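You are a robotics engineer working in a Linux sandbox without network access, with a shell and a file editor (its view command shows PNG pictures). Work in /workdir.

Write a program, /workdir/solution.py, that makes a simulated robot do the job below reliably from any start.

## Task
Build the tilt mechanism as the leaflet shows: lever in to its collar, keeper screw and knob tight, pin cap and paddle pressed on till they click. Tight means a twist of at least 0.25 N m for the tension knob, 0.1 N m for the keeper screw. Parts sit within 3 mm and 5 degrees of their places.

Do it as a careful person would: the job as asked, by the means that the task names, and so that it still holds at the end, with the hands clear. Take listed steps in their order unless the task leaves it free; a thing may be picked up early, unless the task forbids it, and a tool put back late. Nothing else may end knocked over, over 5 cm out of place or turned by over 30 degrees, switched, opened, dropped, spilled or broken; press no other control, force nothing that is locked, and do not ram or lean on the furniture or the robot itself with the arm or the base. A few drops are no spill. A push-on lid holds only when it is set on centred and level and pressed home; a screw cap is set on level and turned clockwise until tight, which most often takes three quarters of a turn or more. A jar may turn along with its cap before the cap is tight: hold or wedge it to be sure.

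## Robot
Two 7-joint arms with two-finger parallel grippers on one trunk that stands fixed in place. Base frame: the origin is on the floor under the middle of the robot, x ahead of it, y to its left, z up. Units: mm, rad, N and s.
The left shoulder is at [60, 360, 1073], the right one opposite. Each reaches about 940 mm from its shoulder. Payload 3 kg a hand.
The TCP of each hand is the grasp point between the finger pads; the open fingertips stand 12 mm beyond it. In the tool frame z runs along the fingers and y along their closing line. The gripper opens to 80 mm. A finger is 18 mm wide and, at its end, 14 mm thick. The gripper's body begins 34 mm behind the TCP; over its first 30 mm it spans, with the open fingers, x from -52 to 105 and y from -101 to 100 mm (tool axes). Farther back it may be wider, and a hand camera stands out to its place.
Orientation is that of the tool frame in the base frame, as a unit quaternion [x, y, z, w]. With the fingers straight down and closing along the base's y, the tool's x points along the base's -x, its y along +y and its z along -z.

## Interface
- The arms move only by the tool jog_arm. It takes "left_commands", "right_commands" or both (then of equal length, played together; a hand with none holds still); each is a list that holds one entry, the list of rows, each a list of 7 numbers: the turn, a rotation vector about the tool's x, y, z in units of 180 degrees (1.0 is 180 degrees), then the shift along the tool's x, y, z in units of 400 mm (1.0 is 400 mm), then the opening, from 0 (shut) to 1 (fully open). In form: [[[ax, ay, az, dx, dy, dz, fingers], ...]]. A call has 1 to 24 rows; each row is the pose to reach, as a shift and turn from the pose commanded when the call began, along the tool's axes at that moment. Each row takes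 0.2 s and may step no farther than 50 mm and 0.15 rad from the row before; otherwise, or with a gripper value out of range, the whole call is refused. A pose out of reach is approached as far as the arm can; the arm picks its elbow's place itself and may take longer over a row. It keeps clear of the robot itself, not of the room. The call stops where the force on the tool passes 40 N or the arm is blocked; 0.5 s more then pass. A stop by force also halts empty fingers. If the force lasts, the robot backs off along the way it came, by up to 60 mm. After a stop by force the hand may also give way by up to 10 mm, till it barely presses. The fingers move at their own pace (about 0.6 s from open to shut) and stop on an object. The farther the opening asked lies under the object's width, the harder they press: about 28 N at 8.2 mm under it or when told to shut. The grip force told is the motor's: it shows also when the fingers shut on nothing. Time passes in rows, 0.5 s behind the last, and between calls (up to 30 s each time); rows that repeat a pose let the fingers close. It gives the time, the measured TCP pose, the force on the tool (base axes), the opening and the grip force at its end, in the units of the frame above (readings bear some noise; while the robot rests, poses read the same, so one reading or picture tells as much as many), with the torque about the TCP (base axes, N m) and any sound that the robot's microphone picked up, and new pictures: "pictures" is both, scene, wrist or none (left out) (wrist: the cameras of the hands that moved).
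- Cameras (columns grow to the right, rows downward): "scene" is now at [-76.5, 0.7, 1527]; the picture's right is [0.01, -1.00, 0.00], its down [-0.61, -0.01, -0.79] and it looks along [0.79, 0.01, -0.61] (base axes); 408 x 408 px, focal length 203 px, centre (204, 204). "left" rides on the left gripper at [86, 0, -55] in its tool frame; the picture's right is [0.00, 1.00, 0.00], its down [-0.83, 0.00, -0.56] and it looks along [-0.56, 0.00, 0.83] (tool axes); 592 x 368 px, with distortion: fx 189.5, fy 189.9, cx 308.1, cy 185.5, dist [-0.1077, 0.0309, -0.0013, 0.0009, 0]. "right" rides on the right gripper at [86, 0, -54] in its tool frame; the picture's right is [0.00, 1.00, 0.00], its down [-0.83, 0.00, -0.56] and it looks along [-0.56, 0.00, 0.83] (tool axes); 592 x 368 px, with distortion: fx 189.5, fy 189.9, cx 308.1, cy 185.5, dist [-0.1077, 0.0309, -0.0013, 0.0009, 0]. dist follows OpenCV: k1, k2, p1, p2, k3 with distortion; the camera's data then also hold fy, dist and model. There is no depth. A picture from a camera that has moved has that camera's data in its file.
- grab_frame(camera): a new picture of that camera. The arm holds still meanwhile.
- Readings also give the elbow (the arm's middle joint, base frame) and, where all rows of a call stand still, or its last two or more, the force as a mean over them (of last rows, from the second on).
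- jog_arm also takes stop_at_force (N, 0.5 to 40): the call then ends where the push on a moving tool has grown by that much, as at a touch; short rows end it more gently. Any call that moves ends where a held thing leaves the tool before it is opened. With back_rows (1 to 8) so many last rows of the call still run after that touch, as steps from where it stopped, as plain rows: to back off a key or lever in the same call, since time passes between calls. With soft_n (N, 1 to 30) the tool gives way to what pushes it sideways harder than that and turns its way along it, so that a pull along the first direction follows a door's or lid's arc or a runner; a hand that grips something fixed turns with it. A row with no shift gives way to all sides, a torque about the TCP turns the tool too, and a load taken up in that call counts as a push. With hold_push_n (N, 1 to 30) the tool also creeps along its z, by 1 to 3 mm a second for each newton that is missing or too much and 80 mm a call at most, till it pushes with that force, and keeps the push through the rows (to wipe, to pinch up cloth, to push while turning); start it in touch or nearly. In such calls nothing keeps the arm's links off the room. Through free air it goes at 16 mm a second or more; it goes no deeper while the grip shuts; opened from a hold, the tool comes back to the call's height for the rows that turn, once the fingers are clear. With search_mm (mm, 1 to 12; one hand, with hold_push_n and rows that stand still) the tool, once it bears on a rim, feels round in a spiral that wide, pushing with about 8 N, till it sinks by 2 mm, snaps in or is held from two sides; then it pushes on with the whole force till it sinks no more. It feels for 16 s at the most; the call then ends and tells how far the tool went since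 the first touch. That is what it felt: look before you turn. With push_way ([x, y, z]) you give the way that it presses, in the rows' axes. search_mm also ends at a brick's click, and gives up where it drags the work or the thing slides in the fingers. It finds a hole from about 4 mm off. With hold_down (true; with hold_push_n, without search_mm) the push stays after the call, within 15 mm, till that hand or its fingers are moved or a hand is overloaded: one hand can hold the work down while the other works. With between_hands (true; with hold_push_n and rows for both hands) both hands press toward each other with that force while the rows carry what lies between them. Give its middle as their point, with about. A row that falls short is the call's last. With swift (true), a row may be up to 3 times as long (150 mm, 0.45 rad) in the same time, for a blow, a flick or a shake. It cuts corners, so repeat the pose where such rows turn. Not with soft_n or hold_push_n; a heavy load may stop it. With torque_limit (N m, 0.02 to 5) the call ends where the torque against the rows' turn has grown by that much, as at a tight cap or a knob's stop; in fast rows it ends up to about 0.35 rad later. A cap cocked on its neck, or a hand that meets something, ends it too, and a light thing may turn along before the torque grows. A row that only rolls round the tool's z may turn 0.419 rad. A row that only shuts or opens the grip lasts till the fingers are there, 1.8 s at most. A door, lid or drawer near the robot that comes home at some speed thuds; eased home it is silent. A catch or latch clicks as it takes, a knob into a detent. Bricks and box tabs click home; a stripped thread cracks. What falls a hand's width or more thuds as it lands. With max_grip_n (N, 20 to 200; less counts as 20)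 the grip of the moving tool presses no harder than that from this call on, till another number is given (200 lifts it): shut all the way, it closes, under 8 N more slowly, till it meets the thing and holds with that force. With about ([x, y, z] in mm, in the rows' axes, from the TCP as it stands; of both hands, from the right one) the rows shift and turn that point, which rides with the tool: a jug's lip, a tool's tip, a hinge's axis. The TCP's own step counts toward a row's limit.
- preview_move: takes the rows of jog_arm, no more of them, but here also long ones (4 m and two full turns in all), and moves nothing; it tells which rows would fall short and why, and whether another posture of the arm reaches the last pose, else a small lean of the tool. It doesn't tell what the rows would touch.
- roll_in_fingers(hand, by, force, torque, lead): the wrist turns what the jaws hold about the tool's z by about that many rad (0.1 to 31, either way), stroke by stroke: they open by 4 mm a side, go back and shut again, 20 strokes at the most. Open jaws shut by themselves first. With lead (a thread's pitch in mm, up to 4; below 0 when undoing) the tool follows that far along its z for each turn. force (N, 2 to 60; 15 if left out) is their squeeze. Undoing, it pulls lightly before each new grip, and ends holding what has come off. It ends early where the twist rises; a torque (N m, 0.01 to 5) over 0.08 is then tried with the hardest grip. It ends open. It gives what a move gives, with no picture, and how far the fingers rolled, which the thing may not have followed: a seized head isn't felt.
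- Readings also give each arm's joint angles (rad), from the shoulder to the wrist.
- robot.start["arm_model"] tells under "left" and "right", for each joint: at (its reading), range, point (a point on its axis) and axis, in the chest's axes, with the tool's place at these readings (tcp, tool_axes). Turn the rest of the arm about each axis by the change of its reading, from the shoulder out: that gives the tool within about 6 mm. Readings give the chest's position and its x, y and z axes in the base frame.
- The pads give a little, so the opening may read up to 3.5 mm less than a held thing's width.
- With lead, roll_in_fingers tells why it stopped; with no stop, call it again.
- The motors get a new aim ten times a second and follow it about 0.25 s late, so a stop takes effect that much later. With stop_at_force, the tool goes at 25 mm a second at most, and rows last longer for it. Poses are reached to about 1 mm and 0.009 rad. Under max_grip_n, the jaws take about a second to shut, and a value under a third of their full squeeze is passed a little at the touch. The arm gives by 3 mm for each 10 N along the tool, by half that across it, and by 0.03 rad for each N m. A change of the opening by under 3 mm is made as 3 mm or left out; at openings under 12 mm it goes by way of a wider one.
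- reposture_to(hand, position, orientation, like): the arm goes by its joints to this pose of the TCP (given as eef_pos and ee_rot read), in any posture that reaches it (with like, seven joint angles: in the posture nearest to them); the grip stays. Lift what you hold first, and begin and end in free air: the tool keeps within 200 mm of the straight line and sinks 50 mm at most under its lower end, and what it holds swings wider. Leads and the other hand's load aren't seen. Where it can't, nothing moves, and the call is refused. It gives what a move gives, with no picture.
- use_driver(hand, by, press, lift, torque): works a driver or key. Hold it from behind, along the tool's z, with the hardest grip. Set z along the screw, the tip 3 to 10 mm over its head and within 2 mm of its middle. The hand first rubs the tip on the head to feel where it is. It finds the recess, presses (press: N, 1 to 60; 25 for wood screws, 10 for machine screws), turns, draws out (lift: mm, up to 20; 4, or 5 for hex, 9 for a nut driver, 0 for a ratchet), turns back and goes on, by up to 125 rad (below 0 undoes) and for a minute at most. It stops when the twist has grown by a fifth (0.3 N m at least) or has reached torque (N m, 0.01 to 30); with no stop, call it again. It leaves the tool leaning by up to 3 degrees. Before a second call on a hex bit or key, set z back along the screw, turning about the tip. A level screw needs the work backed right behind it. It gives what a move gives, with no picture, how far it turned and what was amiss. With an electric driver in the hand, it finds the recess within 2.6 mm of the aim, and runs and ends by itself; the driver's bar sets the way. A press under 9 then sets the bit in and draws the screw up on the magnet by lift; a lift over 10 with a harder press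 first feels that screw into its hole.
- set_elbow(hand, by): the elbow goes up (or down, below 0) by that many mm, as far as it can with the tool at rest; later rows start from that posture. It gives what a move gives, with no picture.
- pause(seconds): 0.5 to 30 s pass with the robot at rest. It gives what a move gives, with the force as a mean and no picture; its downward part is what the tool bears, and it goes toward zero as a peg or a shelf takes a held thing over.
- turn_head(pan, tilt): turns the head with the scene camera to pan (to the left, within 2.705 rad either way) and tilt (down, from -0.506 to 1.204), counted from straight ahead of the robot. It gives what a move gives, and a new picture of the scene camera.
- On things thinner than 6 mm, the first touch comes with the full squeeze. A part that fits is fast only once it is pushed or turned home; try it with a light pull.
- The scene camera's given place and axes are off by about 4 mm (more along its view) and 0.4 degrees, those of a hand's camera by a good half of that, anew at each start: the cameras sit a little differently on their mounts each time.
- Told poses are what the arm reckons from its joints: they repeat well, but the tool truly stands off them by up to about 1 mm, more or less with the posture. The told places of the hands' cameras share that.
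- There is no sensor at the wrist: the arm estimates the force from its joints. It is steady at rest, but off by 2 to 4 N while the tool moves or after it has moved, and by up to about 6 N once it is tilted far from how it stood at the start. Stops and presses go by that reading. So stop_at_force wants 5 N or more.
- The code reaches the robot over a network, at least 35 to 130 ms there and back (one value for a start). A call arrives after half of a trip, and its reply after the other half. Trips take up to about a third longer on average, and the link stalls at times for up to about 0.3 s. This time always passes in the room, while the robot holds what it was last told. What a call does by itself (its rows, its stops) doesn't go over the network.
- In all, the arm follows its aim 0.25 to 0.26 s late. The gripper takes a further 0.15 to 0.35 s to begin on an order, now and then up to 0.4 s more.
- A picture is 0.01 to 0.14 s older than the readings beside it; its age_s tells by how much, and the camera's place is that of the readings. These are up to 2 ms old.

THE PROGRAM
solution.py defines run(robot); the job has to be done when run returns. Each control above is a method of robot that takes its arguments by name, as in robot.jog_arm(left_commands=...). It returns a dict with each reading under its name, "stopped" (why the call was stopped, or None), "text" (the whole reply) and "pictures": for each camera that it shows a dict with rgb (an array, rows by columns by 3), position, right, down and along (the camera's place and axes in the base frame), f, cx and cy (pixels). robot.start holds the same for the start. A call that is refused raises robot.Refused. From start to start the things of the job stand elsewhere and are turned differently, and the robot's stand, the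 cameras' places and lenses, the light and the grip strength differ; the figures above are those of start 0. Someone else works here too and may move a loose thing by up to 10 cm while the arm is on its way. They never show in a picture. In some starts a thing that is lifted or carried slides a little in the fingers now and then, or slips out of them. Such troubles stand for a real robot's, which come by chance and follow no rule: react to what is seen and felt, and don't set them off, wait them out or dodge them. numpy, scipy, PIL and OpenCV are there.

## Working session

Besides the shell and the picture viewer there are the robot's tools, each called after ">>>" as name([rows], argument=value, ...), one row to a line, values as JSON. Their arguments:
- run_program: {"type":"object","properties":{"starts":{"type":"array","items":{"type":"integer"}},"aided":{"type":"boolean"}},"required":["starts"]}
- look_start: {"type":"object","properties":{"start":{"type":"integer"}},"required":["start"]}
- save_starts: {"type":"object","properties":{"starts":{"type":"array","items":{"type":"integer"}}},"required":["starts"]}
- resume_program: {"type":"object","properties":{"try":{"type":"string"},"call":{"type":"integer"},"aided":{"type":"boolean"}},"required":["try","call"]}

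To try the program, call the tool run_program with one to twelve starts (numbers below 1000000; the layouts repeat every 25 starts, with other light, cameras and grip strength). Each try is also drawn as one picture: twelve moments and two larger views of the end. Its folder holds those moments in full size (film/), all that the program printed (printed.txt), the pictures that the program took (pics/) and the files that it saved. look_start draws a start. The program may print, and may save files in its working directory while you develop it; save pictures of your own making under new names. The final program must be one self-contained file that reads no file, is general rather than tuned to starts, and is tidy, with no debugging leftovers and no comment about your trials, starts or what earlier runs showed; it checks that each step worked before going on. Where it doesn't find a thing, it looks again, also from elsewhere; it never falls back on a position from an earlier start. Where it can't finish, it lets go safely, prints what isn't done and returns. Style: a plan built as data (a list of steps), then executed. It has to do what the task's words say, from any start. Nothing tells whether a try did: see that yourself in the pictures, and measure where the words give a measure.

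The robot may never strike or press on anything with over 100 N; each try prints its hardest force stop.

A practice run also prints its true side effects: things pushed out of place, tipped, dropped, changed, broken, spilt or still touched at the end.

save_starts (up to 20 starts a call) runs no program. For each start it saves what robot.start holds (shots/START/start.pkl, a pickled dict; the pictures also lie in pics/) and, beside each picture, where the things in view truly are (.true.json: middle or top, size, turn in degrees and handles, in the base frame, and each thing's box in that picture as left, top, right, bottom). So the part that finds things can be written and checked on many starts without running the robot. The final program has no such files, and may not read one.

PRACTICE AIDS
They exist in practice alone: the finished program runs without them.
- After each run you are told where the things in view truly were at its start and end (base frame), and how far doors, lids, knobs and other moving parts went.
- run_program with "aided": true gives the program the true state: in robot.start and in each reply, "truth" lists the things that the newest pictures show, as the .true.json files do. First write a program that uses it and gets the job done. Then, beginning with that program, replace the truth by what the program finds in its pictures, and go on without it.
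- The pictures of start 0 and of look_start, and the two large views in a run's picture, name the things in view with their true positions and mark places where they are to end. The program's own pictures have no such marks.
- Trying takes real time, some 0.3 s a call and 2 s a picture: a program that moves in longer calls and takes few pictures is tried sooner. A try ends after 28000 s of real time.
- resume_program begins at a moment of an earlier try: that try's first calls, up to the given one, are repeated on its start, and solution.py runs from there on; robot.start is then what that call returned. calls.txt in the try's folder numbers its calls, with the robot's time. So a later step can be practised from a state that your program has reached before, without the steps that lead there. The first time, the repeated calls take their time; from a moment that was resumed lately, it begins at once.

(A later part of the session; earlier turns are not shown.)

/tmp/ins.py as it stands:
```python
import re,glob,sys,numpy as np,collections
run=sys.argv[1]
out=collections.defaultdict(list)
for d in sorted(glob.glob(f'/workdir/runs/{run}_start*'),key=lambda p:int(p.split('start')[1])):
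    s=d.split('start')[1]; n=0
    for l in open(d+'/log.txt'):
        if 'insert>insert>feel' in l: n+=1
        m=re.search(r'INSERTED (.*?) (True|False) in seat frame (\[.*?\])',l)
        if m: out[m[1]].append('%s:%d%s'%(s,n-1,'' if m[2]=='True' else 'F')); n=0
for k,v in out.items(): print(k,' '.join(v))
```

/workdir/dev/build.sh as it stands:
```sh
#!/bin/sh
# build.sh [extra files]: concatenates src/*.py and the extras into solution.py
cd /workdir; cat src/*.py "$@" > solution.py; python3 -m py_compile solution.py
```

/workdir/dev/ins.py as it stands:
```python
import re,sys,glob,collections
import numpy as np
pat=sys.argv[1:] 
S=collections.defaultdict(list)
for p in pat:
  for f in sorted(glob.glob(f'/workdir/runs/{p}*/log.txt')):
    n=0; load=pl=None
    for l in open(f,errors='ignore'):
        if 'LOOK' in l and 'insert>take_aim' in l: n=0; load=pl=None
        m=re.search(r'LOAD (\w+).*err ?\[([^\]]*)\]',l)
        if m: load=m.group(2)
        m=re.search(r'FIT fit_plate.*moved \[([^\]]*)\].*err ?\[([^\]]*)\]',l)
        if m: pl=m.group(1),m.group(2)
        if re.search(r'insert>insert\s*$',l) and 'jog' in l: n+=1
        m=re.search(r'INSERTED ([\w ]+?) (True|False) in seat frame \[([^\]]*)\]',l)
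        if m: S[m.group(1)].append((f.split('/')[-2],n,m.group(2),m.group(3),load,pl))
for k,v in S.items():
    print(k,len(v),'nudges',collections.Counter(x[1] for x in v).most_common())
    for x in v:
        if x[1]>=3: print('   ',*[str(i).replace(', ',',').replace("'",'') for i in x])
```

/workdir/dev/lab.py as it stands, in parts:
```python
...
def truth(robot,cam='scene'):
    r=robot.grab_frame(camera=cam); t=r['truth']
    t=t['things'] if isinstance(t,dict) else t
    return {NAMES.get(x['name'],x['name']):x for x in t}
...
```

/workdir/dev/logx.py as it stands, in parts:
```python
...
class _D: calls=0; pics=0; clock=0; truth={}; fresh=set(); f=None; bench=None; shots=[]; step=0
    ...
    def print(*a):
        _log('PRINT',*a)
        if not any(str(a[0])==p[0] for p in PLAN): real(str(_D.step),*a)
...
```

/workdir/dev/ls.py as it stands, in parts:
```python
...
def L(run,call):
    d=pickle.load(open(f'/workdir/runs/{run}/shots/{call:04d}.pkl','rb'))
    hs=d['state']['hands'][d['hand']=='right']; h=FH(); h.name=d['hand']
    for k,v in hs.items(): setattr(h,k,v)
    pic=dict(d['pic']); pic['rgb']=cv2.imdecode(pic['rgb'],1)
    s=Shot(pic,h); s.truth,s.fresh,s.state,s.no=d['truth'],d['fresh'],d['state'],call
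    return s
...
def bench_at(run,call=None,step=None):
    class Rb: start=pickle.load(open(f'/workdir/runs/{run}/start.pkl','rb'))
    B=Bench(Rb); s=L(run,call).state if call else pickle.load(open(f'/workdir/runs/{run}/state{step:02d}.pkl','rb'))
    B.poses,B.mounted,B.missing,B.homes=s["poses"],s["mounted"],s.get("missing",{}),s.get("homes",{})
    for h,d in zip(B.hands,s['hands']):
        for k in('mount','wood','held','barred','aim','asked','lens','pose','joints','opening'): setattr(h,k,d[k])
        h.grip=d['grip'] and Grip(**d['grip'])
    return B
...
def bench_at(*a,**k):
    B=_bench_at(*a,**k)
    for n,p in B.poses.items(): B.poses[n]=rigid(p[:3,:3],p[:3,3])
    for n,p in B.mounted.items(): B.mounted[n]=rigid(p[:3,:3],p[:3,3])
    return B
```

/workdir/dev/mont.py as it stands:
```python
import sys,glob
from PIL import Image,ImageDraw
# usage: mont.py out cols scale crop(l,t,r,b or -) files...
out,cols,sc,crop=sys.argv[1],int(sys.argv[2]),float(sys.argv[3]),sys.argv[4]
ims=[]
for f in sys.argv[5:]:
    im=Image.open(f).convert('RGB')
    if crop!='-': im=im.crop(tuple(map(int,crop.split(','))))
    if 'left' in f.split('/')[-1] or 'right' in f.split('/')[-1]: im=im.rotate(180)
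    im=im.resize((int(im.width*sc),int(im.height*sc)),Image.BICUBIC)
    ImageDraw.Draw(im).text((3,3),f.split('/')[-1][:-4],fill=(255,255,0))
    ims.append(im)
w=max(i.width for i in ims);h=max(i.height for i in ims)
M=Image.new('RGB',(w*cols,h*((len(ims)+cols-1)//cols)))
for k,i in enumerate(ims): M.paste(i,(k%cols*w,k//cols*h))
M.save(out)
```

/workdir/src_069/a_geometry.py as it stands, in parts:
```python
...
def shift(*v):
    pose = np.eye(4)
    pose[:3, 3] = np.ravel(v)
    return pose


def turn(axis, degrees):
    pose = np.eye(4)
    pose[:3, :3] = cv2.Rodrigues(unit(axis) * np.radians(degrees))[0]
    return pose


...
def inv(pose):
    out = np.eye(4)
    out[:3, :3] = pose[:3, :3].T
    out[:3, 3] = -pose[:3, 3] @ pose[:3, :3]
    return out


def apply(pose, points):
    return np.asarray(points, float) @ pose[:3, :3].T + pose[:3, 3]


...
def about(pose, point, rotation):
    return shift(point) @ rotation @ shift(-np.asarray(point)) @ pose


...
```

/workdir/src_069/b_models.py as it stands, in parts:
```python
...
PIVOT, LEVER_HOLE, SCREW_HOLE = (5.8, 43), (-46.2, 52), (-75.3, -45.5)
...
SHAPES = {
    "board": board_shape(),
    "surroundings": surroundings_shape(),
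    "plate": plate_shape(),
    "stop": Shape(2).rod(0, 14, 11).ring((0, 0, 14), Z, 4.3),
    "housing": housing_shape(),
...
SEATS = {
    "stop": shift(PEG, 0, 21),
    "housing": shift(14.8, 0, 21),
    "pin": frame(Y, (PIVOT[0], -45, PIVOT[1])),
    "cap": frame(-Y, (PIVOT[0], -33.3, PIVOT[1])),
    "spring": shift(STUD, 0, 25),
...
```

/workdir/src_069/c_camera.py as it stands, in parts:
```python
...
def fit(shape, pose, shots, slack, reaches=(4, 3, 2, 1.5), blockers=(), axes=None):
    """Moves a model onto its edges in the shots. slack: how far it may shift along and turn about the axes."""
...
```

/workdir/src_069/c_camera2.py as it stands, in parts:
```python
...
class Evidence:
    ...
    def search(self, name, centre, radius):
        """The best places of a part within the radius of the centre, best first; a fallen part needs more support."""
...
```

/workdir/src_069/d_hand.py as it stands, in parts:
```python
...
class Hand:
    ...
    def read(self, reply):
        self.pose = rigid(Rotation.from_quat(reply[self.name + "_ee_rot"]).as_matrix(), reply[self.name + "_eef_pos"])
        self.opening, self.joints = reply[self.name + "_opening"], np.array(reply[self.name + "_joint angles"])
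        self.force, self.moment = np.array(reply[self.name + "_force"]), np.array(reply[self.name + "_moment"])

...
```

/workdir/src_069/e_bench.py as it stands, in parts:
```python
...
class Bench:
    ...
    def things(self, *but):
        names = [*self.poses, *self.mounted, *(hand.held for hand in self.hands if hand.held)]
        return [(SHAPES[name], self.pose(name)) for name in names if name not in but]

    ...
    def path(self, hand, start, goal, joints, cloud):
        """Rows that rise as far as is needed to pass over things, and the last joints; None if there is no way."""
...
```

```bash
cd /workdir; sh dev/build.sh; cut -c1-260 runs/072_start177/log.txt; echo; cut -c1-260 runs/073_start181/log.txt
```

```text
   1    0.0 r LOOK 
   1    0.0 TRUTH gas lift {'centre': [693.0, -141.0, 777.0], 'size': [50.0, 49.0, 200.0], 'yaw': 1.0, 'tilt': 90, 'foot_top_z': [750.0, 804.0]} true-in-plate [27.2, -293.4, 28.0] want [-20.7, 0.0, 172.0]
   1    0.0 TRUTH keeper {'centre': [740.0, 9.0, 769.0], 'size': [15.0, 52.0, 40.0], 'yaw': -149.0, 'tilt': 0, 'foot_top_z': [749.0, 789.0]} true-in-plate [50.2, -137.8, 20.0] want [-59.2, -45.5, 57.8]
   1    0.0 TRUTH sleeve {'centre': [776.0, 142.0, 792.0], 'size': [46.0, 46.0, 37.0], 'yaw': 126.0, 'tilt': 0, 'foot_top_z': [774.0, 811.0]} true-in-plate [64.9, -0.9, 43.0] want [65.4, 0.0, 43.5]
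   1    0.0 TRUTH washer {'centre': [776.0, 142.0, 816.0], 'size': [35.0, 33.0, 5.0], 'yaw': -159.0, 'tilt': 0, 'foot_top_z': [814.0, 819.0]} true-in-plate [64.9, -0.9, 67.0] want [65.4, 0.0, 67.4]
   1    0.0 TRUTH screwdriver {'centre': [847.0, -149.0, 764.0], 'size': [204.0, 34.0, 31.0], 'yaw': -89.0, 'tilt': 0, 'foot_top_z': [749.0, 780.0], 'handles': [[846.0, -92.0, 764.0]]} true-in-plate [180.6, -277.2, 15.0] want 
   1    0.0 TRUTH leaflet {'centre': [1075.0, 70.0, 873.0], 'size': [420.0, 193.0, 265.0], 'yaw': -87.0, 'tilt': 0, 'foot_top_z': [740.0, 1005.0]} true-in-plate [371.5, -25.2, 124.0] want 
   1    0.0 TRUTH lever {'centre': [643.0, 8.0, 804.0], 'size': [18.0, 18.0, 220.0], 'yaw': -8.0, 'tilt': 90, 'foot_top_z': [793.0, 814.0]} true-in-plate [-45.5, -154.0, 55.0] want [-46.2, -69.0, 52.0]
   1    0.0 TRUTH mechanism parts board {'centre': [769.0, 100.0, 757.0], 'size': [900.0, 350.0, 34.0], 'yaw': -89.0, 'tilt': 0, 'foot_top_z': [740.0, 774.0]} true-in-plate [64.6, -43.4, 8.0] want 
   1    0.0 TRUTH housing {'centre': [727.0, 150.0, 808.0], 'size': [58.0, 150.0, 77.0], 'yaw': -99.0, 'tilt': 0, 'foot_top_z': [770.0, 847.0]} true-in-plate [15.3, -0.6, 59.0] want [14.7, 0.0, 59.6]
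   1    0.0 TRUTH spring {'centre': [775.0, 142.0, 794.0], 'size': [35.0, 33.0, 40.0], 'yaw': -131.0, 'tilt': 0, 'foot_top_z': [774.0, 814.0]} true-in-plate [63.9, -1.0, 45.0] want [65.4, 0.0, 44.6]
   1    0.0 TRUTH paddle {'centre': [775.0, -149.0, 757.0], 'size': [16.0, 44.0, 78.0], 'yaw': 104.0, 'tilt': 90, 'foot_top_z': [749.0, 765.0]} true-in-plate [109.5, -288.4, 8.0] want [-46.2, -195.8, 52.0]
   1    0.0 TRUTH pin {'centre': [718.0, 153.0, 792.0], 'size': [16.0, 16.0, 92.0], 'yaw': -9.0, 'tilt': 90, 'foot_top_z': [783.0, 800.0]} true-in-plate [5.9, 0.9, 43.0] want [5.8, 0.8, 43.0]
   1    0.0 TRUTH plate {'centre': [712.0, 153.0, 790.0], 'size': [176.0, 250.0, 82.0], 'yaw': -99.0, 'tilt': 0, 'foot_top_z': [749.0, 831.0]} true-in-plate [0.0, 0.0, 41.0] want 
   1    0.0 TRUTH screw {'centre': [614.0, -333.0, 753.0], 'size': [11.0, 11.0, 16.0], 'yaw': 69.0, 'tilt': 76, 'foot_top_z': [745.0, 762.0]} true-in-plate [-20.8, -495.3, 4.0] want [-75.3, -45.5, 54.3]
   1    0.0 TRUTH knob {'centre': [777.0, 143.0, 840.0], 'size': [54.0, 54.0, 42.0], 'yaw': -100.0, 'tilt': 0, 'foot_top_z': [819.0, 861.0]} true-in-plate [65.8, 0.3, 91.0] want [65.4, 0.0, 91.0]
   1    0.0 TRUTH stop {'centre': [692.0, 156.0, 777.0], 'size': [22.0, 21.0, 14.0], 'yaw': -161.0, 'tilt': 0, 'foot_top_z': [770.0, 784.0]} true-in-plate [-20.2, -0.2, 28.0] want [-20.3, 0.0, 28.0]
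   1    0.0 PRINT diag
   1    0.0 ==== STEP 0 _diag cpu 3
   1    0.0 REL [-1.2, 0.6, 84.7] [-0.2, -0.2, -149.9]
   2    0.0 r LOOK take_aim
   2    0.0   FIT check_load lever shots [2] sup 0.47 n 91 moved [-0.0, 0.2, 0.2] turned [-0.0, -0.0, 0.1] err[0.1, 0.4, -1.7] tilt 90
   2    0.0   FIT check_load lever shots [2] sup 0.34 n 91 moved [-0.1, -0.0, 0.0] turned [0.0, 0.0, -0.1] err[1.6, -0.0, -4.5] tilt 90
   2    0.0   FIT check_load lever shots [2] sup 0.25 n 93 moved [-0.1, 0.0, 0.1] turned [0.1, 0.0, -0.2] err[3.1, -0.2, -7.0] tilt 90
   2    0.0   FIT check_load lever shots [2] sup 0.18 n 99 moved [-0.1, 0.0, 0.1] turned [0.1, 0.0, -0.3] err[4.6, -0.5, -9.6] tilt 90
   2    0.0   LOAD lever moved [-0.2, 0.2, 0.2] err[0.1, 0.4, -1.7] tilt 90
   2    0.0   FIT fit_plate plate shots [2] sup 0.43 n 136 moved [-1.6, 0.4, -1.3] turned [0.0, 0.0, 0.0] err[-1.6, 0.4, -1.3] dyaw 0.0 tilt 0
   2    0.0 REL [-1.5, 1.9, 84.7] grip [0.2, 0.0, 0.2] [-0.0, 0.0, 0.1]
   3  904.0 r jog_ {right: 2, saf: 6} p [636.0, -0.4, 806.5] z [0.5, -0.08, -0.86] F [0.4, -0.6, -1.2] op 7.0 q [0.4, 0.7, 0.2, 1.8, -1.2, 0.5, 0.2]   feel
   4  905.6 r jog_ {right: 5, saf: 6} p [636.7, 7.7, 806.3] z [0.5, -0.08, -0.86] F [0.0, -0.6, -0.2] op 7.0 q [0.4, 0.7, 0.2, 1.8, -1.2, 0.5, 0.2]   feel
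   5  905.6 r LOOK 
   6  909.4 l jog_ {left: 13} p [660.4, 126.7, 893.0] z [-0.0, 0.0, -1.0] F [0.9, 0.4, -0.3] op 80.0 q [0.1, 0.5, 0.3, 1.8, -0.2, 0.8, -1.2]   view>travel>follow
   7  909.4 l LOOK view
   8  912.2 l jog_ {left: 8} p [634.3, 155.4, 880.3] z [0.19, -0.33, -0.92] F [0.1, 1.5, 1.4] op 80.0 q [-0.2, 0.4, 0.5, 2.2, 0.3, 0.3, -1.0]   view>travel>follow
   9  912.2 l LOOK view
  10  915.3 l jog_ {left: 12} p [469.0, 419.8, 1039.5] z [0.0, -0.0, -1.0] F [0.8, -0.9, -0.2] op 80.0 q [-0.4, -0.4, 0.3, 2.5, 0.1, 1.0, -0.2]   park>follow
  11  916.0 r jog_ {right: 1, saf: 6} p [637.0, 5.9, 806.9] z [0.5, -0.08, -0.86] F [0.7, 1.6, -0.2] op 7.0 q [0.4, 0.7, 0.2, 1.8, -1.2, 0.5, 0.2]   feel
  12  921.4 r jog_ {right: 24, saf: 5} p [640.6, 29.6, 806.0] z [0.5, -0.08, -0.86] F [2.6, 1.8, 0.6] op 7.0 q [0.4, 0.8, 0.2, 1.7, -1.2, 0.5, 0.2]   feel
  13  922.1 r jog_ {right: 1, saf: 5} p [641.1, 30.4, 805.9] z [0.49, -0.08, -0.87] F [1.6, 0.9, 0.1] op 7.0 q [0.4, 0.8, 0.2, 1.7, -1.2, 0.5, 0.1]   feel
  13  922.1 PUSH 0 0 [0.5, -0.1, 55.1] F [-0.1, 1.4, -1.1]
  14  922.1 r LOOK 
  14  922.1 TRUTH {'name': 'height lever', 'centre': [645.0, 38.0, 802.0], 'size': [18.0, 18.0, 220.0], 'yaw': -18.0, 'tilt': 89, 'foot_top_z': [789.0, 815.0]} true-in-plate [-48.2, -124.1, 53.0] want [-46.2, -69.0, 52.0] true-in-plate [15.3, -0.6, 59.0] want 
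  14  922.1 PRINT The tilt mechanism is built.
  14  922.1 END cpu 4

   1    0.0 r LOOK 
   1    0.0 TRUTH sleeve {'centre': [769.0, 95.0, 792.0], 'size': [46.0, 46.0, 37.0], 'yaw': -24.0, 'tilt': 0, 'foot_top_z': [774.0, 811.0]} true-in-plate [64.0, 0.1, 43.0] want [65.4, 0.0, 43.5]
   1    0.0 TRUTH cap {'centre': [705.0, 64.0, 791.0], 'size': [17.0, 17.0, 17.0], 'yaw': 171.0, 'tilt': 90, 'foot_top_z': [782.0, 801.0]} true-in-plate [6.3, -41.5, 42.0] want [5.8, -41.6, 43.0]
   1    0.0 TRUTH mechanism parts board {'centre': [760.0, 50.0, 757.0], 'size': [900.0, 350.0, 34.0], 'yaw': -90.0, 'tilt': 0, 'foot_top_z': [740.0, 774.0]} true-in-plate [62.9, -45.8, 8.0] want 
   1    0.0 TRUTH housing {'centre': [720.0, 104.0, 808.0], 'size': [58.0, 150.0, 77.0], 'yaw': -100.0, 'tilt': 0, 'foot_top_z': [770.0, 847.0]} true-in-plate [14.1, 0.5, 59.0] want [14.7, 0.0, 59.6]
   1    0.0 TRUTH spring {'centre': [769.0, 95.0, 794.0], 'size': [35.0, 33.0, 40.0], 'yaw': -138.0, 'tilt': 0, 'foot_top_z': [774.0, 814.0]} true-in-plate [64.0, 0.1, 45.0] want [65.4, 0.0, 44.6]
   1    0.0 TRUTH gas lift {'centre': [681.0, -190.0, 777.0], 'size': [50.0, 49.0, 200.0], 'yaw': 0.0, 'tilt': 90, 'foot_top_z': [750.0, 804.0]} true-in-plate [26.8, -295.8, 28.0] want [-20.7, 0.0, 172.0]
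   1    0.0 TRUTH knob {'centre': [770.0, 95.0, 840.0], 'size': [54.0, 54.0, 42.0], 'yaw': -18.0, 'tilt': 0, 'foot_top_z': [819.0, 861.0]} true-in-plate [64.9, 0.3, 91.0] want [65.4, 0.0, 91.0]
   1    0.0 TRUTH pin {'centre': [712.0, 108.0, 791.0], 'size': [16.0, 16.0, 92.0], 'yaw': -9.0, 'tilt': 90, 'foot_top_z': [782.0, 801.0]} true-in-plate [5.6, 3.0, 42.0] want [5.8, 0.8, 43.0]
   1    0.0 TRUTH stop {'centre': [686.0, 110.0, 777.0], 'size': [22.0, 21.0, 14.0], 'yaw': 31.0, 'tilt': 0, 'foot_top_z': [770.0, 784.0]} true-in-plate [-20.4, 0.5, 28.0] want [-20.3, 0.0, 28.0]
   1    0.0 TRUTH paddle {'centre': [763.0, -199.0, 757.0], 'size': [16.0, 44.0, 78.0], 'yaw': 89.0, 'tilt': 90, 'foot_top_z': [749.0, 765.0]} true-in-plate [109.1, -290.5, 8.0] want [-46.2, -195.8, 52.0]
   1    0.0 TRUTH screwdriver {'centre': [835.0, -200.0, 764.0], 'size': [204.0, 34.0, 31.0], 'yaw': -90.0, 'tilt': 0, 'foot_top_z': [749.0, 780.0], 'handles': [[835.0, -143.0, 764.0]]} true-in-plate [180.2, -279.0, 15.0] want 
   1    0.0 TRUTH keeper {'centre': [640.0, 72.0, 808.0], 'size': [15.0, 52.0, 40.0], 'yaw': -99.0, 'tilt': 4, 'foot_top_z': [786.0, 830.0]} true-in-plate [-59.1, -44.9, 59.0] want [-59.2, -45.5, 57.8]
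   1    0.0 TRUTH washer {'centre': [769.0, 96.0, 816.0], 'size': [35.0, 33.0, 5.0], 'yaw': -117.0, 'tilt': 0, 'foot_top_z': [814.0, 819.0]} true-in-plate [63.8, 1.1, 67.0] want [65.4, 0.0, 67.4]
   1    0.0 TRUTH lever {'centre': [649.0, 46.0, 799.0], 'size': [18.0, 18.0, 220.0], 'yaw': 167.0, 'tilt': 91, 'foot_top_z': [786.0, 811.0]} true-in-plate [-45.7, -69.0, 50.0] want [-46.2, -69.0, 52.0]
   1    0.0 TRUTH screw {'centre': [626.0, 76.0, 810.0], 'size': [11.0, 11.0, 16.0], 'yaw': -61.0, 'tilt': 30, 'foot_top_z': [800.0, 820.0]} true-in-plate [-73.6, -43.4, 61.0] want [-75.3, -45.5, 54.3]
   1    0.0 TRUTH plate {'centre': [706.0, 106.0, 790.0], 'size': [176.0, 250.0, 82.0], 'yaw': -100.0, 'tilt': 0, 'foot_top_z': [749.0, 831.0]} true-in-plate [-0.0, -0.0, 41.0] want 
   1    0.0 PRINT diag
   1    0.0 ==== STEP 0 _diag cpu 2
   2 1486.1 r jog_ {right: 1} p [633.6, 81.3, 865.0] z [0.0, 0.01, -1.0] F [1.2, 0.5, -1.0] op 80.1 q [0.3, 0.8, 0.5, 1.4, -0.4, 1.0, 0.2]   views>view>travel>follow
   3 1486.1 r LOOK views>view
   4 1488.9 r jog_ {right: 8} p [613.9, 73.6, 866.7] z [0.37, 0.0, -0.93] F [1.6, 0.4, 1.2] op 80.1 q [0.6, 0.6, 0.1, 1.8, -0.7, 0.5, 1.2]   views>view>travel>follow
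   5 1488.9 r LOOK views>view
   6 1491.5 r jog_ {right: 8} p [622.1, 74.5, 884.1] z [-0.0, 0.0, -1.0] F [0.2, -0.7, -0.5] op 80.1 q [0.5, 0.7, 0.2, 1.5, -0.2, 0.9, 1.5]   views>view>travel>follow
   7 1491.5 r LOOK views>view
   7 1491.5 TRUTH screw {'centre': [626.0, 76.0, 810.0], 'size': [11.0, 11.0, 16.0], 'yaw': -61.0, 'tilt': 30, 'foot_top_z': [800.0, 820.0]} true-in-plate [-73.6, -43.4, 61.0] want [-75.3, -45.5, 54.3]
   7 1491.5 TRUTH keeper {'centre': [640.0, 72.0, 808.0], 'size': [15.0, 52.0, 40.0], 'yaw': -99.0, 'tilt': 4, 'foot_top_z': [786.0, 830.0]} true-in-plate [-59.1, -44.9, 59.0] want [-59.2, -45.5, 57.8]
   7 1491.5 TRUTH lever {'centre': [649.0, 46.0, 799.0], 'size': [18.0, 18.0, 220.0], 'yaw': 167.0, 'tilt': 91, 'foot_top_z': [786.0, 811.0]} true-in-plate [-45.7, -69.0, 50.0] want [-46.2, -69.0, 52.0]
   7 1491.5 TRUTH plate {'centre': [706.0, 106.0, 790.0], 'size': [176.0, 250.0, 82.0], 'yaw': -100.0, 'tilt': 0, 'foot_top_z': [749.0, 831.0]} true-in-plate [-0.0, -0.0, 41.0] want 
   7 1491.5 PRINT The tilt mechanism is built.
   7 1491.5 END cpu 3
```

```bash
cd /workdir; export OMP_NUM_THREADS=1; grep -n "def find_ring" -A16 src/c_camera2.py; cat dev/ls.py | head -30; python3 dev/ins.py 058 060 048 2>&1 | tail -14 | cut -c1-200; grep -h "SEATED screw" runs/0{48,58,59,60}_*/log.txt | wc -l; python3 dev/mont.py tmp/a.png 3 2 200,90,420,290 runs/073_start181/pics/00{3,5,7}*.png 2>&1 | tail -1; ls runs/073_start181/pics
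```

```text
283:def find_ring(shot, face, bright, dark):
284-    """Looks on a face, within 3 mm of its origin, for a bright and a dark circle of these radii: the contrast and the centre."""
285-    spots = np.moveaxis(np.mgrid[-3:3.1:0.25, -3:3.1:0.25, :1], 0, -1).reshape(-1, 1, 3)
286-    circle = np.array([turn(Z, degrees)[:3, 0] for degrees in range(0, 360, 15)])
287-    tones = [shot.sample(shot.tone, shot.project(apply(face, spots + radius * circle))) for radius in (bright, dark)]
288-    contrast = np.sort(tones[0] - tones[1])[:, :len(circle) // 2].mean(1)
289-    return contrast.max(), spots[contrast.argmax(), 0]
290-
291-
292-def find_tip(shot, length):
293-    """The tip of the held screwdriver in the tool's frame, or None: the dark spot in which its shiny shaft ends."""
294-    tone = shot.smooth.mean(2)
295-    dark = cv2.GaussianBlur(np.log((cv2.medianBlur(np.uint8(tone), 15) + np.float32(15.5)) / (tone + 15)), (0, 0), 0.6)
296-    tips = np.array(list(itertools.product(np.arange(-25, 25, 0.25), np.arange(-15, 15, 0.25), [length])))
297-    at = lambda share, side=0: shot.sample(dark, shot.project(apply(shot.tool, tips * share + side * Y)), cv2.INTER_CUBIC)
298-    shaft = np.mean([np.minimum(at(share), 0.08) for share in np.arange(0.7, 0.96, 0.03)], 0)
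299-    merit = at(0.99) + shaft - np.maximum(at(1.06), 0) - (at(0.99, 4.5) + at(0.99, -4.5)) / 2
"""exec(open('dev/ls.py').read()): L(run,call) -> Shot with .truth .state ; bench_at(run,call)"""
exec(open('/workdir/dev/base.py').read())
from PIL import Image
class FH:
    shapes={}; shape=Hand.shape
def L(run,call):
    d=pickle.load(open(f'/workdir/runs/{run}/shots/{call:04d}.pkl','rb'))
    hs=d['state']['hands'][d['hand']=='right']; h=FH(); h.name=d['hand']
    for k,v in hs.items(): setattr(h,k,v)
    pic=dict(d['pic']); pic['rgb']=cv2.imdecode(pic['rgb'],1)
    s=Shot(pic,h); s.truth,s.fresh,s.state,s.no=d['truth'],d['fresh'],d['state'],call
    return s
def calls(run): return [int(f[-8:-4]) for f in sorted(glob.glob(f'/workdir/runs/{run}/shots/*.pkl'))]
def bench_at(run,call=None,step=None):
    class Rb: start=pickle.load(open(f'/workdir/runs/{run}/start.pkl','rb'))
    B=Bench(Rb); s=L(run,call).state if call else pickle.load(open(f'/workdir/runs/{run}/state{step:02d}.pkl','rb'))
    B.poses,B.mounted,B.missing,B.homes=s["poses"],s["mounted"],s.get("missing",{}),s.get("homes",{})
    for h,d in zip(B.hands,s['hands']):
        for k in('mount','wood','held','barred','aim','asked','lens','pose','joints','opening'): setattr(h,k,d[k])
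        h.grip=d['grip'] and Grip(**d['grip'])
    return B
def TC(s,n): return np.array(s.truth[n]['centre'],float)
exec(open('/workdir/dev/offshot.py').read().split('def overlay')[1].join(['def overlay','']))
_bench_at=bench_at
def bench_at(*a,**k):
    B=_bench_at(*a,**k)
    for n,p in B.poses.items(): B.poses[n]=rigid(p[:3,:3],p[:3,3])
    for n,p in B.mounted.items(): B.mounted[n]=rigid(p[:3,:3],p[:3,3])
    return B
    060_start90 3 True 0.5,-0.7,6.9 -0.4,-0.9,0.1 (-0.3,-0.4,-0.3,0.1,-0.1,-0.3)
    048_start38 3 True -0.4,-0.2,7.9 -0.9,1.1,1.9 (0.2,0.6,-1.3,0.3,1.7,-1.2)
    048_start40 3 True -0.7,-0.2,8.1 -0.8,-0.2,1.5 (-0.3,0.8,-0.7,0.6,0.8,-0.7)
    048_start42 12 False 2.7,-0.1,17.1 -1.6,1.4,1.8 (-0.1,-0.2,-0.2,-0.0,0.7,-0.2)
    048_start44 8 True -0.9,1.2,7.9 -0.5,-2.1,0.1 (0.7,-1.2,-2.0,0.5,-2.0,-2.0)
paddle 32 nudges [(0, 18), (1, 8), (3, 5), (5, 1)]
    058_start62 3 True -1.9,0.4,0.8 -0.5,1.8,-0.2 (-1.0,-0.1,-0.9,-2.5,1.3,-0.8)
    058_start64 3 True -1.9,-0.4,0.2 -0.8,0.9,0.1 (-0.5,0.1,-0.3,-0.9,0.2,-0.3)
    060_start84 5 True -1.3,-0.8,0.2 0.5,-1.2,-0.7 (-0.3,-0.2,-0.7,-0.5,-0.3,-0.7)
    048_start38 3 True -1.7,0.3,0.1 1.0,0.2,0.0 (-0.2,-1.1,-0.9,-1.1,0.6,-0.9)
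    048_start42 3 True -1.4,-0.2,1.1 0.3,1.3,-0.2 (-0.8,-0.1,-0.6,-1.0,1.0,-0.6)
    048_start44 3 True -2.1,0.1,0.8 -0.9,-1.2,-0.5 (-0.9,-0.6,-1.2,-1.2,-1.2,-1.1)
gas lift 33 nudges [(0, 31), (12, 1), (2, 1)]
    058_start63 12 False 2.7,0.2,35.7 0.1,0.3,-1.7 (-0.1,-1.0,0.0,-1.7,1.0,0.0)
68
FileNotFoundError: [Errno 2] No such file or directory: 'runs/073_start181/pics/003*.png'
682_right.json
682_right.png
684_right.json
684_right.png
686_right.json
686_right.png
688_right.json
688_right.png
```

```bash
cd /workdir; export OMP_NUM_THREADS=1; python3 dev/ins.py 058 060 048 059 038 2>&1 | grep -A14 "^lever" | cut -c1-130; python3 dev/ins.py 058 060 048 059 038 2>&1 | grep "^screw\|^pin"
cat > tmp/lean.py <<'E'
exec(open('/workdir/dev/ls.py').read())
import re,time
def lean(B,shots):
    hole=B.poses['plate']@shift(*SCREW_HOLE,57.5); put=B.poses['plate']@SEATS['screw']@shift(0,0,7.5)
    poses=[put]+[about(put,hole[:3,3],turn(apply(turn(Z,a),X),t)) for t in (14,28) for a in range(0,360,30)]
    fits=[fit(SHAPES['screw'],p,shots,(.5,.5,1,2,2,.1),(2,1.5),B.things('screw')) for p in poses]
    s=np.array([f.support for f in fits]); k=s.argmax(); head=lambda p:apply(inv(B.poses['plate'])@p,(0,0,13.4))-(*SCREW_HOLE,0)
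    return 'up %.2f t14 %.2f t28 %.2f'%(s[0],s[1:13].max(),s[13:].max()),'head',np.round(head(fits[k].pose),1).tolist()
out=[]
for run in ['073_start181']+[os.path.basename(r) for r in sorted(glob.glob('/workdir/runs/0[456][08]_start*'))][int(sys.argv[1])::2]:
    f='/workdir/runs/%s/log.txt'%run
    if not os.path.exists(f): continue
    t=open(f).read()
    if run.startswith('073'):
        if sys.argv[1]=='1': continue
        for cs in ([1],[3],[5],[7],[3,5],[5,7],[3,7]):
            _p=pickle.load; B=bench_at(run,7); print(run,cs,*lean(B,[L(run,c) for c in cs]))
        continue
    m=re.search(r'SEATED screw True (\[.*?\]) (.*) want',t)
    if not m: continue
    cs=eval(m[1]); nxt=re.search(r'SEATED keeper \w+ (\[.*?\])',t[m.end():]); B=bench_at(run,eval(nxt[1])[0]); s=[L(run,c) for c in cs]
    print(run,cs,'tilt',s[-1].truth['screw']['tilt'],*lean(B,s),'| two',*lean(B,s+[L(run,eval(nxt[1])[0])]))
E
(timeout 100 python3 tmp/lean.py 0 > tmp/o1.txt 2>&1 & timeout 100 python3 tmp/lean.py 1 > tmp/o2.txt 2>&1; wait); cat tmp/o1.txt tmp/o2.txt | cut -c1-170; python3 dev/mont.py tmp/a.png 3 2 200,90,420,290 runs/073_start181/pics/68{4,6,8}*.png
```

```text
lever 58 nudges [(0, 54), (12, 2), (2, 1), (10, 1)]
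    059_start69 12 False 6.9,0.6,86.0 -0.9,-10.1,-0.8 (-1.1,-0.1,-1.7,-1.0,0.6,-1.6)
    059_start79 12 False 1.1,-0.0,85.6 -0.1,-8.6,-0.2 (-0.5,-0.1,-0.6,0.5,0.3,-0.5)
    038_start27 10 True -9.2,0.5,-2.2 0.3,-1.8,-0.6 (-0.7,-0.1,-0.9,-1.7,-0.6,-0.9)
keeper 58 nudges [(0, 24), (5, 7), (1, 5), (12, 5), (7, 4), (2, 4), (4, 3), (3, 2), (8, 2), (9, 2)]
    058_start50 7 True -0.3,-1.9,1.1 -0.4,-1.2,-0.0 (0.2,-1.0,-0.6,0.8,-2.2,-0.5)
    058_start55 5 True 0.1,-0.6,1.1 0.0,-1.4,0.5 (-0.2,-0.7,-0.5,0.4,-1.3,-0.4)
    058_start57 4 True -0.1,1.2,1.6 0.7,-2.5,0.5 (1.0,-1.2,-0.3,1.6,-0.7,-0.2)
    058_start58 5 True -0.3,-1.0,1.3 -1.0,-1.2,0.5 (-0.7,-0.8,-0.5,-0.2,-1.5,-0.4)
    058_start60 5 True 0.6,-1.4,1.8 -0.0,-0.7,-0.0 (-0.2,-0.9,-0.0,0.2,-1.3,-0.0)
    060_start85 3 True -0.3,-1.5,1.0 0.2,1.6,-0.0 (0.6,-0.3,-0.6,-0.4,0.7,-0.5)
    060_start90 3 True -0.3,-1.6,1.1 -0.7,0.8,0.7 (0.4,-0.6,-0.0,0.5,-0.5,0.0)
    060_start91 7 True -0.1,-1.7,1.1 -0.5,-0.3,-0.0 (-0.3,-1.5,-0.1,-0.1,-0.4,-0.1)
    048_start37 7 True -1.3,-1.4,1.1 -1.3,0.2,0.0 (-0.0,-0.8,0.0,-0.7,-0.9,0.1)
    048_start38 4 True -0.3,0.5,1.2 -0.1,-1.5,0.6 (0.4,-1.2,-1.5,0.1,0.7,-1.5)
pin 60 nudges [(0, 55), (1, 3), (3, 2)]
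screw 57 nudges [(0, 23), (3, 10), (1, 7), (12, 6), (2, 3), (8, 2), (4, 2), (10, 2), (11, 1), (7, 1)]
073_start181 [1] up 0.33 t14 0.42 t28 0.38 head [2.0, 1.5, 67.4]
073_start181 [3] up 0.27 t14 0.40 t28 0.37 head [-1.4, 1.7, 67.1]
073_start181 [5] up 0.41 t14 0.39 t28 0.35 head [0.0, 0.2, 67.8]
073_start181 [7] up 0.46 t14 0.52 t28 0.49 head [2.2, 0.3, 67.0]
073_start181 [3, 5] up 0.33 t14 0.37 t28 0.34 head [2.1, -0.6, 67.4]
073_start181 [5, 7] up 0.41 t14 0.41 t28 0.38 head [2.2, -0.6, 67.2]
073_start181 [3, 7] up 0.34 t14 0.41 t28 0.49 head [3.8, 3.1, 66.8]
048_start38 [409] tilt 0 up 0.17 t14 0.39 t28 0.23 head [-0.9, -1.9, 67.7] | two up 0.21 t14 0.42 t28 0.22 head [-0.9, -1.8, 67.9]
048_start40 [415] tilt 0 up 0.41 t14 0.53 t28 0.31 head [0.8, 2.1, 66.9] | two up 0.48 t14 0.43 t28 0.28 head [0.4, 0.3, 68.6]
048_start42 [645] tilt 0 up 0.42 t14 0.42 t28 0.29 head [0.2, 0.3, 68.4] | two up 0.39 t14 0.39 t28 0.28 head [0.1, 0.4, 68.5]
048_start44 [400] tilt 0 up 0.20 t14 0.49 t28 0.32 head [0.6, 2.1, 66.5] | two up 0.36 t14 0.41 t28 0.26 head [0.7, 2.1, 66.3]
048_start53 [440] tilt 0 up 0.46 t14 0.53 t28 0.38 head [0.9, 2.1, 66.9] | two up 0.32 t14 0.43 t28 0.32 head [0.9, 2.1, 66.9]
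048_start59 [488] tilt 0 up 0.40 t14 0.63 t28 0.33 head [1.0, 2.0, 66.9] | two up 0.35 t14 0.51 t28 0.30 head [1.0, 2.1, 67.0]
058_start50 [459] tilt 0 up 0.50 t14 0.61 t28 0.35 head [1.0, 2.1, 67.1] | two up 0.44 t14 0.50 t28 0.38 head [1.0, 2.1, 67.1]
058_start55 [431] tilt 0 up 0.24 t14 0.44 t28 0.37 head [0.7, 2.3, 66.9] | two up 0.33 t14 0.39 t28 0.37 head [-0.4, 2.3, 66.7]
058_start57 [422] tilt 0 up 0.55 t14 0.47 t28 0.39 head [0.3, 0.2, 68.3] | two up 0.50 t14 0.41 t28 0.33 head [0.4, 0.2, 68.4]
058_start60 [468] tilt 0 up 0.24 t14 0.51 t28 0.28 head [0.7, 2.1, 66.7] | two up 0.21 t14 0.42 t28 0.41 head [0.8, 2.1, 66.6]
058_start62 [431] tilt 0 up 0.53 t14 0.36 t28 0.26 head [0.3, 0.2, 68.4] | two up 0.42 t14 0.29 t28 0.21 head [0.1, 0.4, 68.6]
058_start64 [460] tilt 0 up 0.30 t14 0.42 t28 0.42 head [-0.4, 2.4, 67.1] | two up 0.39 t14 0.39 t28 0.32 head [-0.0, -2.1, 67.5]
060_start83 [445] tilt 0 up 0.36 t14 0.65 t28 0.34 head [1.2, 1.8, 66.9] | two up 0.45 t14 0.51 t28 0.35 head [-0.8, -1.7, 68.2]
060_start85 [498] tilt 0 up 0.31 t14 0.48 t28 0.37 head [1.7, 1.4, 66.7] | two up 0.41 t14 0.45 t28 0.33 head [-0.2, 2.2, 67.0]
060_start87 [431] tilt 0 up 0.28 t14 0.57 t28 0.35 head [1.7, 1.5, 66.8] | two up 0.35 t14 0.58 t28 0.35 head [1.7, 1.4, 66.7]
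060_start89 [442] tilt 0 up 0.27 t14 0.46 t28 0.39 head [0.8, 2.1, 66.7] | two up 0.31 t14 0.46 t28 0.31 head [-0.6, 2.4, 66.9]
060_start91 [420] tilt 0 up 0.43 t14 0.58 t28 0.36 head [0.7, 2.4, 67.2] | two up 0.34 t14 0.44 t28 0.32 head [0.7, 2.3, 67.0]
060_start93 [431] tilt 0 up 0.28 t14 0.38 t28 0.32 head [1.0, 2.1, 67.1] | two up 0.36 t14 0.36 t28 0.35 head [0.0, -0.1, 67.3]
068_start151 [595] tilt 0 up 0.38 t14 0.63 t28 0.34 head [1.0, 2.2, 67.2] | two up 0.39 t14 0.51 t28 0.29 head [0.9, 2.1, 67.2]
048_start37 [482] tilt 0 up 0.19 t14 0.57 t28 0.31 head [0.9, 2.1, 67.0] | two up 0.43 t14 0.46 t28 0.33 head [1.0, 2.0, 66.9]
048_start39 [478] tilt 0 up 0.35 t14 0.69 t28 0.39 head [1.7, 1.6, 67.1] | two up 0.42 t14 0.52 t28 0.32 head [1.6, 1.6, 67.1]
048_start41 [396] tilt 0 up 0.46 t14 0.52 t28 0.45 head [0.9, 2.1, 66.9] | two up 0.42 t14 0.51 t28 0.43 head [0.8, 2.1, 66.9]
048_start52 [375] tilt 0 up 0.25 t14 0.46 t28 0.33 head [0.8, 2.1, 66.6] | two up 0.48 t14 0.48 t28 0.30 head [-0.2, 0.5, 68.2]
048_start54 [479] tilt 0 up 0.29 t14 0.41 t28 0.37 head [0.9, 2.2, 66.9] | two up 0.32 t14 0.44 t28 0.31 head [-0.5, 2.5, 67.1]
058_start51 [397] tilt 0 up 0.16 t14 0.45 t28 0.30 head [0.7, 2.0, 66.6] | two up 0.25 t14 0.40 t28 0.31 head [0.6, 2.0, 66.5]
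058_start56 [445] tilt 0 up 0.43 t14 0.48 t28 0.34 head [0.9, 2.0, 66.8] | two up 0.35 t14 0.35 t28 0.34 head [0.2, 0.4, 68.6]
058_start58 [412] tilt 0 up 0.41 t14 0.53 t28 0.47 head [0.8, 2.2, 67.0] | two up 0.39 t14 0.46 t28 0.42 head [0.8, 2.2, 66.9]
058_start63 [400] tilt 0 up 0.37 t14 0.40 t28 0.35 head [1.8, 1.6, 67.1] | two up 0.48 t14 0.38 t28 0.35 head [-0.3, -0.2, 66.6]
058_start68 [410] tilt 0 up 0.37 t14 0.50 t28 0.40 head [1.0, 2.2, 67.1] | two up 0.36 t14 0.44 t28 0.36 head [0.9, 2.0, 66.8]
060_start84 [523] tilt 0 up 0.47 t14 0.47 t28 0.33 head [1.9, 0.5, 66.4] | two up 0.41 t14 0.41 t28 0.28 head [0.1, 0.1, 68.0]
060_start86 [453] tilt 0 up 0.43 t14 0.60 t28 0.30 head [1.0, 2.0, 66.9] | two up 0.39 t14 0.50 t28 0.34 head [1.0, 2.0, 66.9]
060_start88 [400] tilt 0 up 0.24 t14 0.39 t28 0.33 head [0.7, 2.2, 66.7] | two up 0.26 t14 0.41 t28 0.27 head [-1.0, -1.6, 68.0]
060_start90 [416] tilt 0 up 0.34 t14 0.46 t28 0.36 head [0.7, 2.2, 67.0] | two up 0.44 t14 0.40 t28 0.38 head [0.4, 0.3, 68.6]
060_start94 [376] tilt 0 up 0.43 t14 0.41 t28 0.38 head [-0.2, 0.0, 67.2] | two up 0.34 t14 0.46 t28 0.40 head [-0.7, -1.9, 68.1]
```

View /workdir/tmp/a.png

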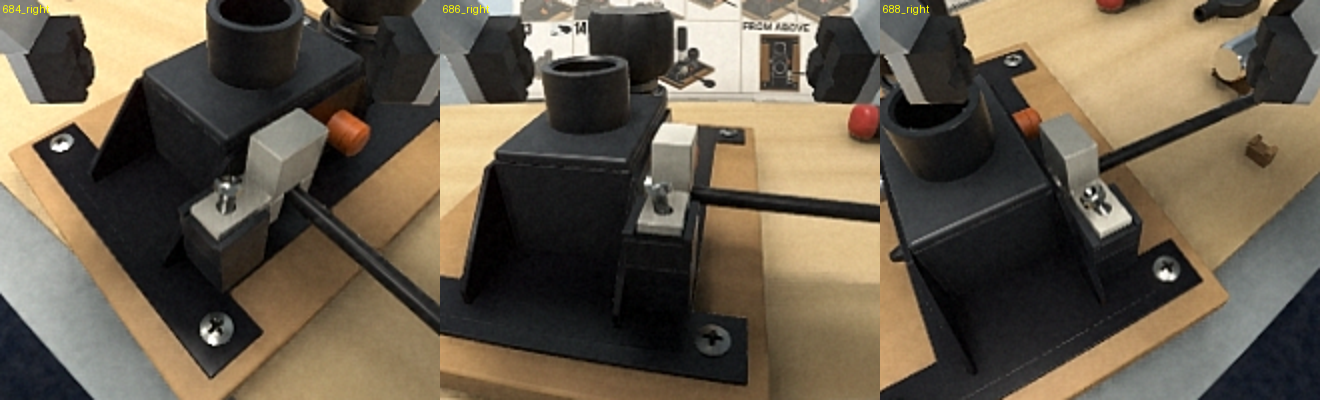

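```bash
cd /workdir; export OMP_NUM_THREADS=1; for f in runs/0{58,59,60}_*/log.txt; do h=$(grep -o "STROKE height [-0-9.]*" $f | awk '{printf "%s ",$3}'); [ -n "$h" ] && echo "$(echo $f | cut -c6-16) $h"; done | cut -c1-120
sed -i 's/for cs in (\[1\],\[3\],\[5\],\[7\],\[3,5\],\[5,7\],\[3,7\])/for cs in ([3,5,7],[1,3,5,7],[1,3,7])/; s/^for run in \[.073_start181.\]+.*/for run in ["073_start181"]:/' tmp/lean.py; python3 tmp/lean.py 0; cat dev/dryall.sh; sed -n 1,60p dev/dry.py | cut -c1-220
```

```text
058_start50 3.6 2.7 6.0 9.5 8.7 7.8 14.8 -0.8 -1.5 -1.9 
058_start51 3.2 2.3 1.8 1.2 0.2 -0.4 -1.4 -2.1 -2.2 
058_start55 3.2 2.6 4.4 1.3 0.3 -0.4 -1.2 -2.2 -2.4 
058_start56 3.3 2.7 1.8 1.1 0.3 -0.4 -1.1 -2.0 -2.0 
058_start57 3.8 3.1 2.3 1.4 0.9 -0.0 -0.7 -1.5 -1.8 
058_start58 3.5 2.7 1.7 0.9 0.4 -0.5 -1.1 -1.9 -2.1 
058_start60 3.8 3.1 2.3 1.6 0.8 0.3 -0.6 -1.5 -1.6 
058_start62 3.2 2.4 1.6 0.8 -0.1 -0.8 -1.7 -2.4 
058_start63 3.2 2.3 1.7 0.7 0.2 -0.8 -1.6 -2.2 -2.4 
058_start64 3.3 2.3 1.6 0.6 -0.3 -0.8 -1.7 -2.5 1.9 -2.0 
058_start68 3.9 2.8 2.2 1.3 0.5 -0.1 -1.0 -1.9 -2.3 
059_start69 3.9 3.2 2.4 1.8 0.7 0.1 -0.5 -1.3 -2.0 
059_start76 3.5 2.4 1.8 0.9 0.2 -0.6 -1.5 -0.9 -1.7 
059_start77 3.6 3.0 2.2 1.3 0.3 -0.2 -1.1 -1.9 -2.3 
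059_start78 3.6 2.6 1.8 1.1 0.4 -0.4 -1.0 -1.9 -1.8 
059_start80 3.4 2.8 2.2 1.5 0.6 0.0 -0.9 -1.5 -2.0 
059_start81 3.5 2.8 2.0 1.4 3.3 -0.3 -1.1 -1.8 -1.9 
060_start83 3.7 2.7 1.9 0.9 5.1 0.1 2.1 -1.4 -1.9 
060_start84 3.4 2.5 1.6 0.8 0.2 -0.6 -1.4 -2.3 -2.0 
060_start85 3.2 2.4 1.5 0.7 0.2 -0.8 -1.4 0.2 -2.2 
060_start86 3.2 2.4 1.7 0.7 0.1 -0.4 -1.4 -2.1 -1.7 
060_start87 3.5 2.7 1.8 1.0 0.2 -0.5 -1.3 -1.9 -2.3 
060_start88 3.4 2.6 1.9 1.2 0.4 4.3 -1.2 -2.2 -2.2 
060_start89 3.5 2.8 2.1 5.9 0.7 -0.1 -0.7 -1.4 -1.6 
060_start90 3.5 2.5 1.6 0.6 -0.2 -1.1 -2.0 -2.8 -2.7 
060_start91 3.2 2.5 1.7 1.1 0.3 -0.2 -1.0 -1.9 -1.9 
060_start93 3.5 2.4 1.4 0.8 -0.0 -1.0 -1.6 -2.5 2.4 -1.9 
060_start94 3.5 2.8 1.9 1.2 0.4 -0.4 -0.8 -1.7 -1.5 
073_start181 [3, 5, 7] up 0.36 t14 0.40 t28 0.41 head [3.9, 3.1, 66.6]
073_start181 [1, 3, 5, 7] up 0.34 t14 0.40 t28 0.40 head [1.9, -0.5, 67.4]
073_start181 [1, 3, 7] up 0.36 t14 0.41 t28 0.44 head [3.9, 3.0, 66.7]
cd /workdir; export OMP_NUM_THREADS=1 OPENBLAS_NUM_THREADS=1
echo ${@:-$(seq 0 19)} | tr ' ' '\n' | xargs -P2 -n1 python3 dev/dry.py 2>&1 | sed 's/ calls [0-9]*//; s/ short 0//; s/ | paddle:r g[12] c[0-9.]*//; s/pin:l g2 c[0-9.]*//' | sort -n
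"""dry run with an ideal robot and ideal sight: python3 dev/dry.py [-v] STARTS"""
exec(open('/workdir/dev/base.py').read())
V='-v' in sys.argv; SEED=int(os.environ.get('SEED',0))
class Mock:
    class Refused(Exception): pass
    def __init__(s,st):
        s.start=pickle.load(open(f'/workdir/shots/{st}/start.pkl','rb')); s.h={n:Hand(s,n) for n in('left','right')}
        s.t=s.n=s.pics=0; s.width={'left':0,'right':0}; s.both=0; s.head=4; s.pushing=0; s.short=0
    def reply(s,stopped=None,text='',**more):
        r={'stopped':stopped,'text':text,'clock':s.t,'pictures':{},**more}; s.n+=1
        for n,h in s.h.items():
            r.update({n+'_eef_pos':h.pose[:3,3],n+'_ee_rot':Rotation.from_matrix(h.pose[:3,:3]).as_quat(),n+'_opening':h.opening,n+'_joint angles':h.joints,n+'_force':[0,0,0],n+'_moment':[0,0,.5*(s.head<-2 and n=='left' 
        return r
    def jog_arm(s,left_commands=None,right_commands=None,**o):
        stopped=None; text=''
        for n,c in (('left',left_commands),('right',right_commands)):
            if not c: continue
            h=s.h[n]; base=last=h.pose; assert 1<=len(c[0])<=24; rows=c[0]
            if o.get('stop_at_force')==5 and h.opening<1: rows=rows[:5]; stopped='row %d touch'%len(rows)
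            for k,row in enumerate(rows):
                row=np.array(row); p=base@twist(np.r_[row[3:6]*400,row[:3]*180])
                if n=='left' and o.get('stop_at_force')==5 and 28<h.opening<30 and s.B.left.held==DRIVER and p[2,3]-180<(screw_top(s.B)[2,3]+s.head if norm(p[:2,3]-s.B.pose('screw')[:2,3])<20 else 749): stopped='row %d t
                d=inv(last)@p; rv=rotvec(d)
                k3=3 if o.get('swift') else 1; assert norm(d[:3,3])<=50.01*k3 and norm(rv)<=8.59*k3,(d,rv)
                s.pushing='hold_push_n' in o
                if s.pushing and n=='left' and s.B.left.held==DRIVER and norm(p[:2,3]-s.B.pose('screw')[:2,3])<20: s.head-=rv[2]/360; p[2,3]=screw_top(s.B)[2,3]+s.head+180
                s.t+=max(.2,norm(d[:3,3])/25) if 'stop_at_force' in o else .2
                q,ok=h.arm.solve(p[None],h.joints); h.joints=q[0]; last=base@twist(np.r_[row[3:6]*400,row[:3]*180]); h.pose=p if ok[0] else h.arm.forward(q)[0][0]; s.short+=not ok[0]
                if V and not ok[0]: print('  short',n,p[:3,3].round(),p[:3,2].round(2).tolist(),q[0].round(2).tolist(),round(apart(p,h.pose),1),[f.name for f in __import__('traceback').extract_stack()][3:-3])
            if row[6]*80>h.opening+1: s.width[n]=s.width[n] if h.opening<1 else 0
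            h.opening=max(row[6]*80,s.width[n])
        if left_commands and right_commands:
            s.both+=1; text='heard: snap' if s.both%4==3 else ''
        s.t+=.6; return s.reply(stopped,text)
    def grab_frame(s,camera):
        r=s.reply(); p=dict(s.start['pictures'][camera]); s.pics+=1
        c=s.h[camera].pose@s.h[camera].lens; p.update(position=c[:3,3],right=c[:3,0],down=c[:3,1],along=c[:3,2])
        r['pictures']={camera:p}; return r
    def roll_in_fingers(s,hand,**a):
        h=s.h[hand]; h.pose=h.pose@shift(0,0,7); s.t+=170; return s.reply('the twist rose',**{'fingers rolled':41})
    def reposture_to(s,hand,position,orientation,like):
        h=s.h[hand]; h.pose=rigid(Rotation.from_quat(orientation).as_matrix(),position); h.joints=np.array(like); s.t+=3; return s.reply()
    def use_driver(s,hand,**a):
        h=s.h[hand]; h.pose=h.pose@shift(0,0,8); s.drove=1; s.t+=145; return s.reply('the twist has grown',turned=38)
def fit(shape,pose,*a,**k): return Fit(pose,.7,200)
class Evidence:
    def __init__(s,*a): pass
    def weigh(s,n,f): return f
    def refit(s,n,p): return Fit(p,.7,200)
    def examine(s,n,p):
        if n=='screw' and -.6<p[2,2]<0: p=shift(*apply(p,SHAPES[n].middle)[:2],float(floor(BOARDPOSE,p[:3,3])))@turn(Z,np.degrees(np.arctan2(p[1,2],p[0,2])))@resting(n,14,0)
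        return Fit(p,.7,200)
    def search(s,*a): return []
    def scrutinise(s,n,*a,**k): return s.examine(n,a[0]) if a and isinstance(a[0],np.ndarray) else a[0]
calibrate=lambda h,s,p=None:p
def survey(b): b.poses['plate']=shift(790-b.poses['plate'][0,3],0,0)@b.poses['plate']
find_tip=lambda s,l:l*Z
open_end=lambda b,s,p:p
collar_end=lambda b,s,p:p
find_ring=lambda *a:(.3,np.zeros(3))
```

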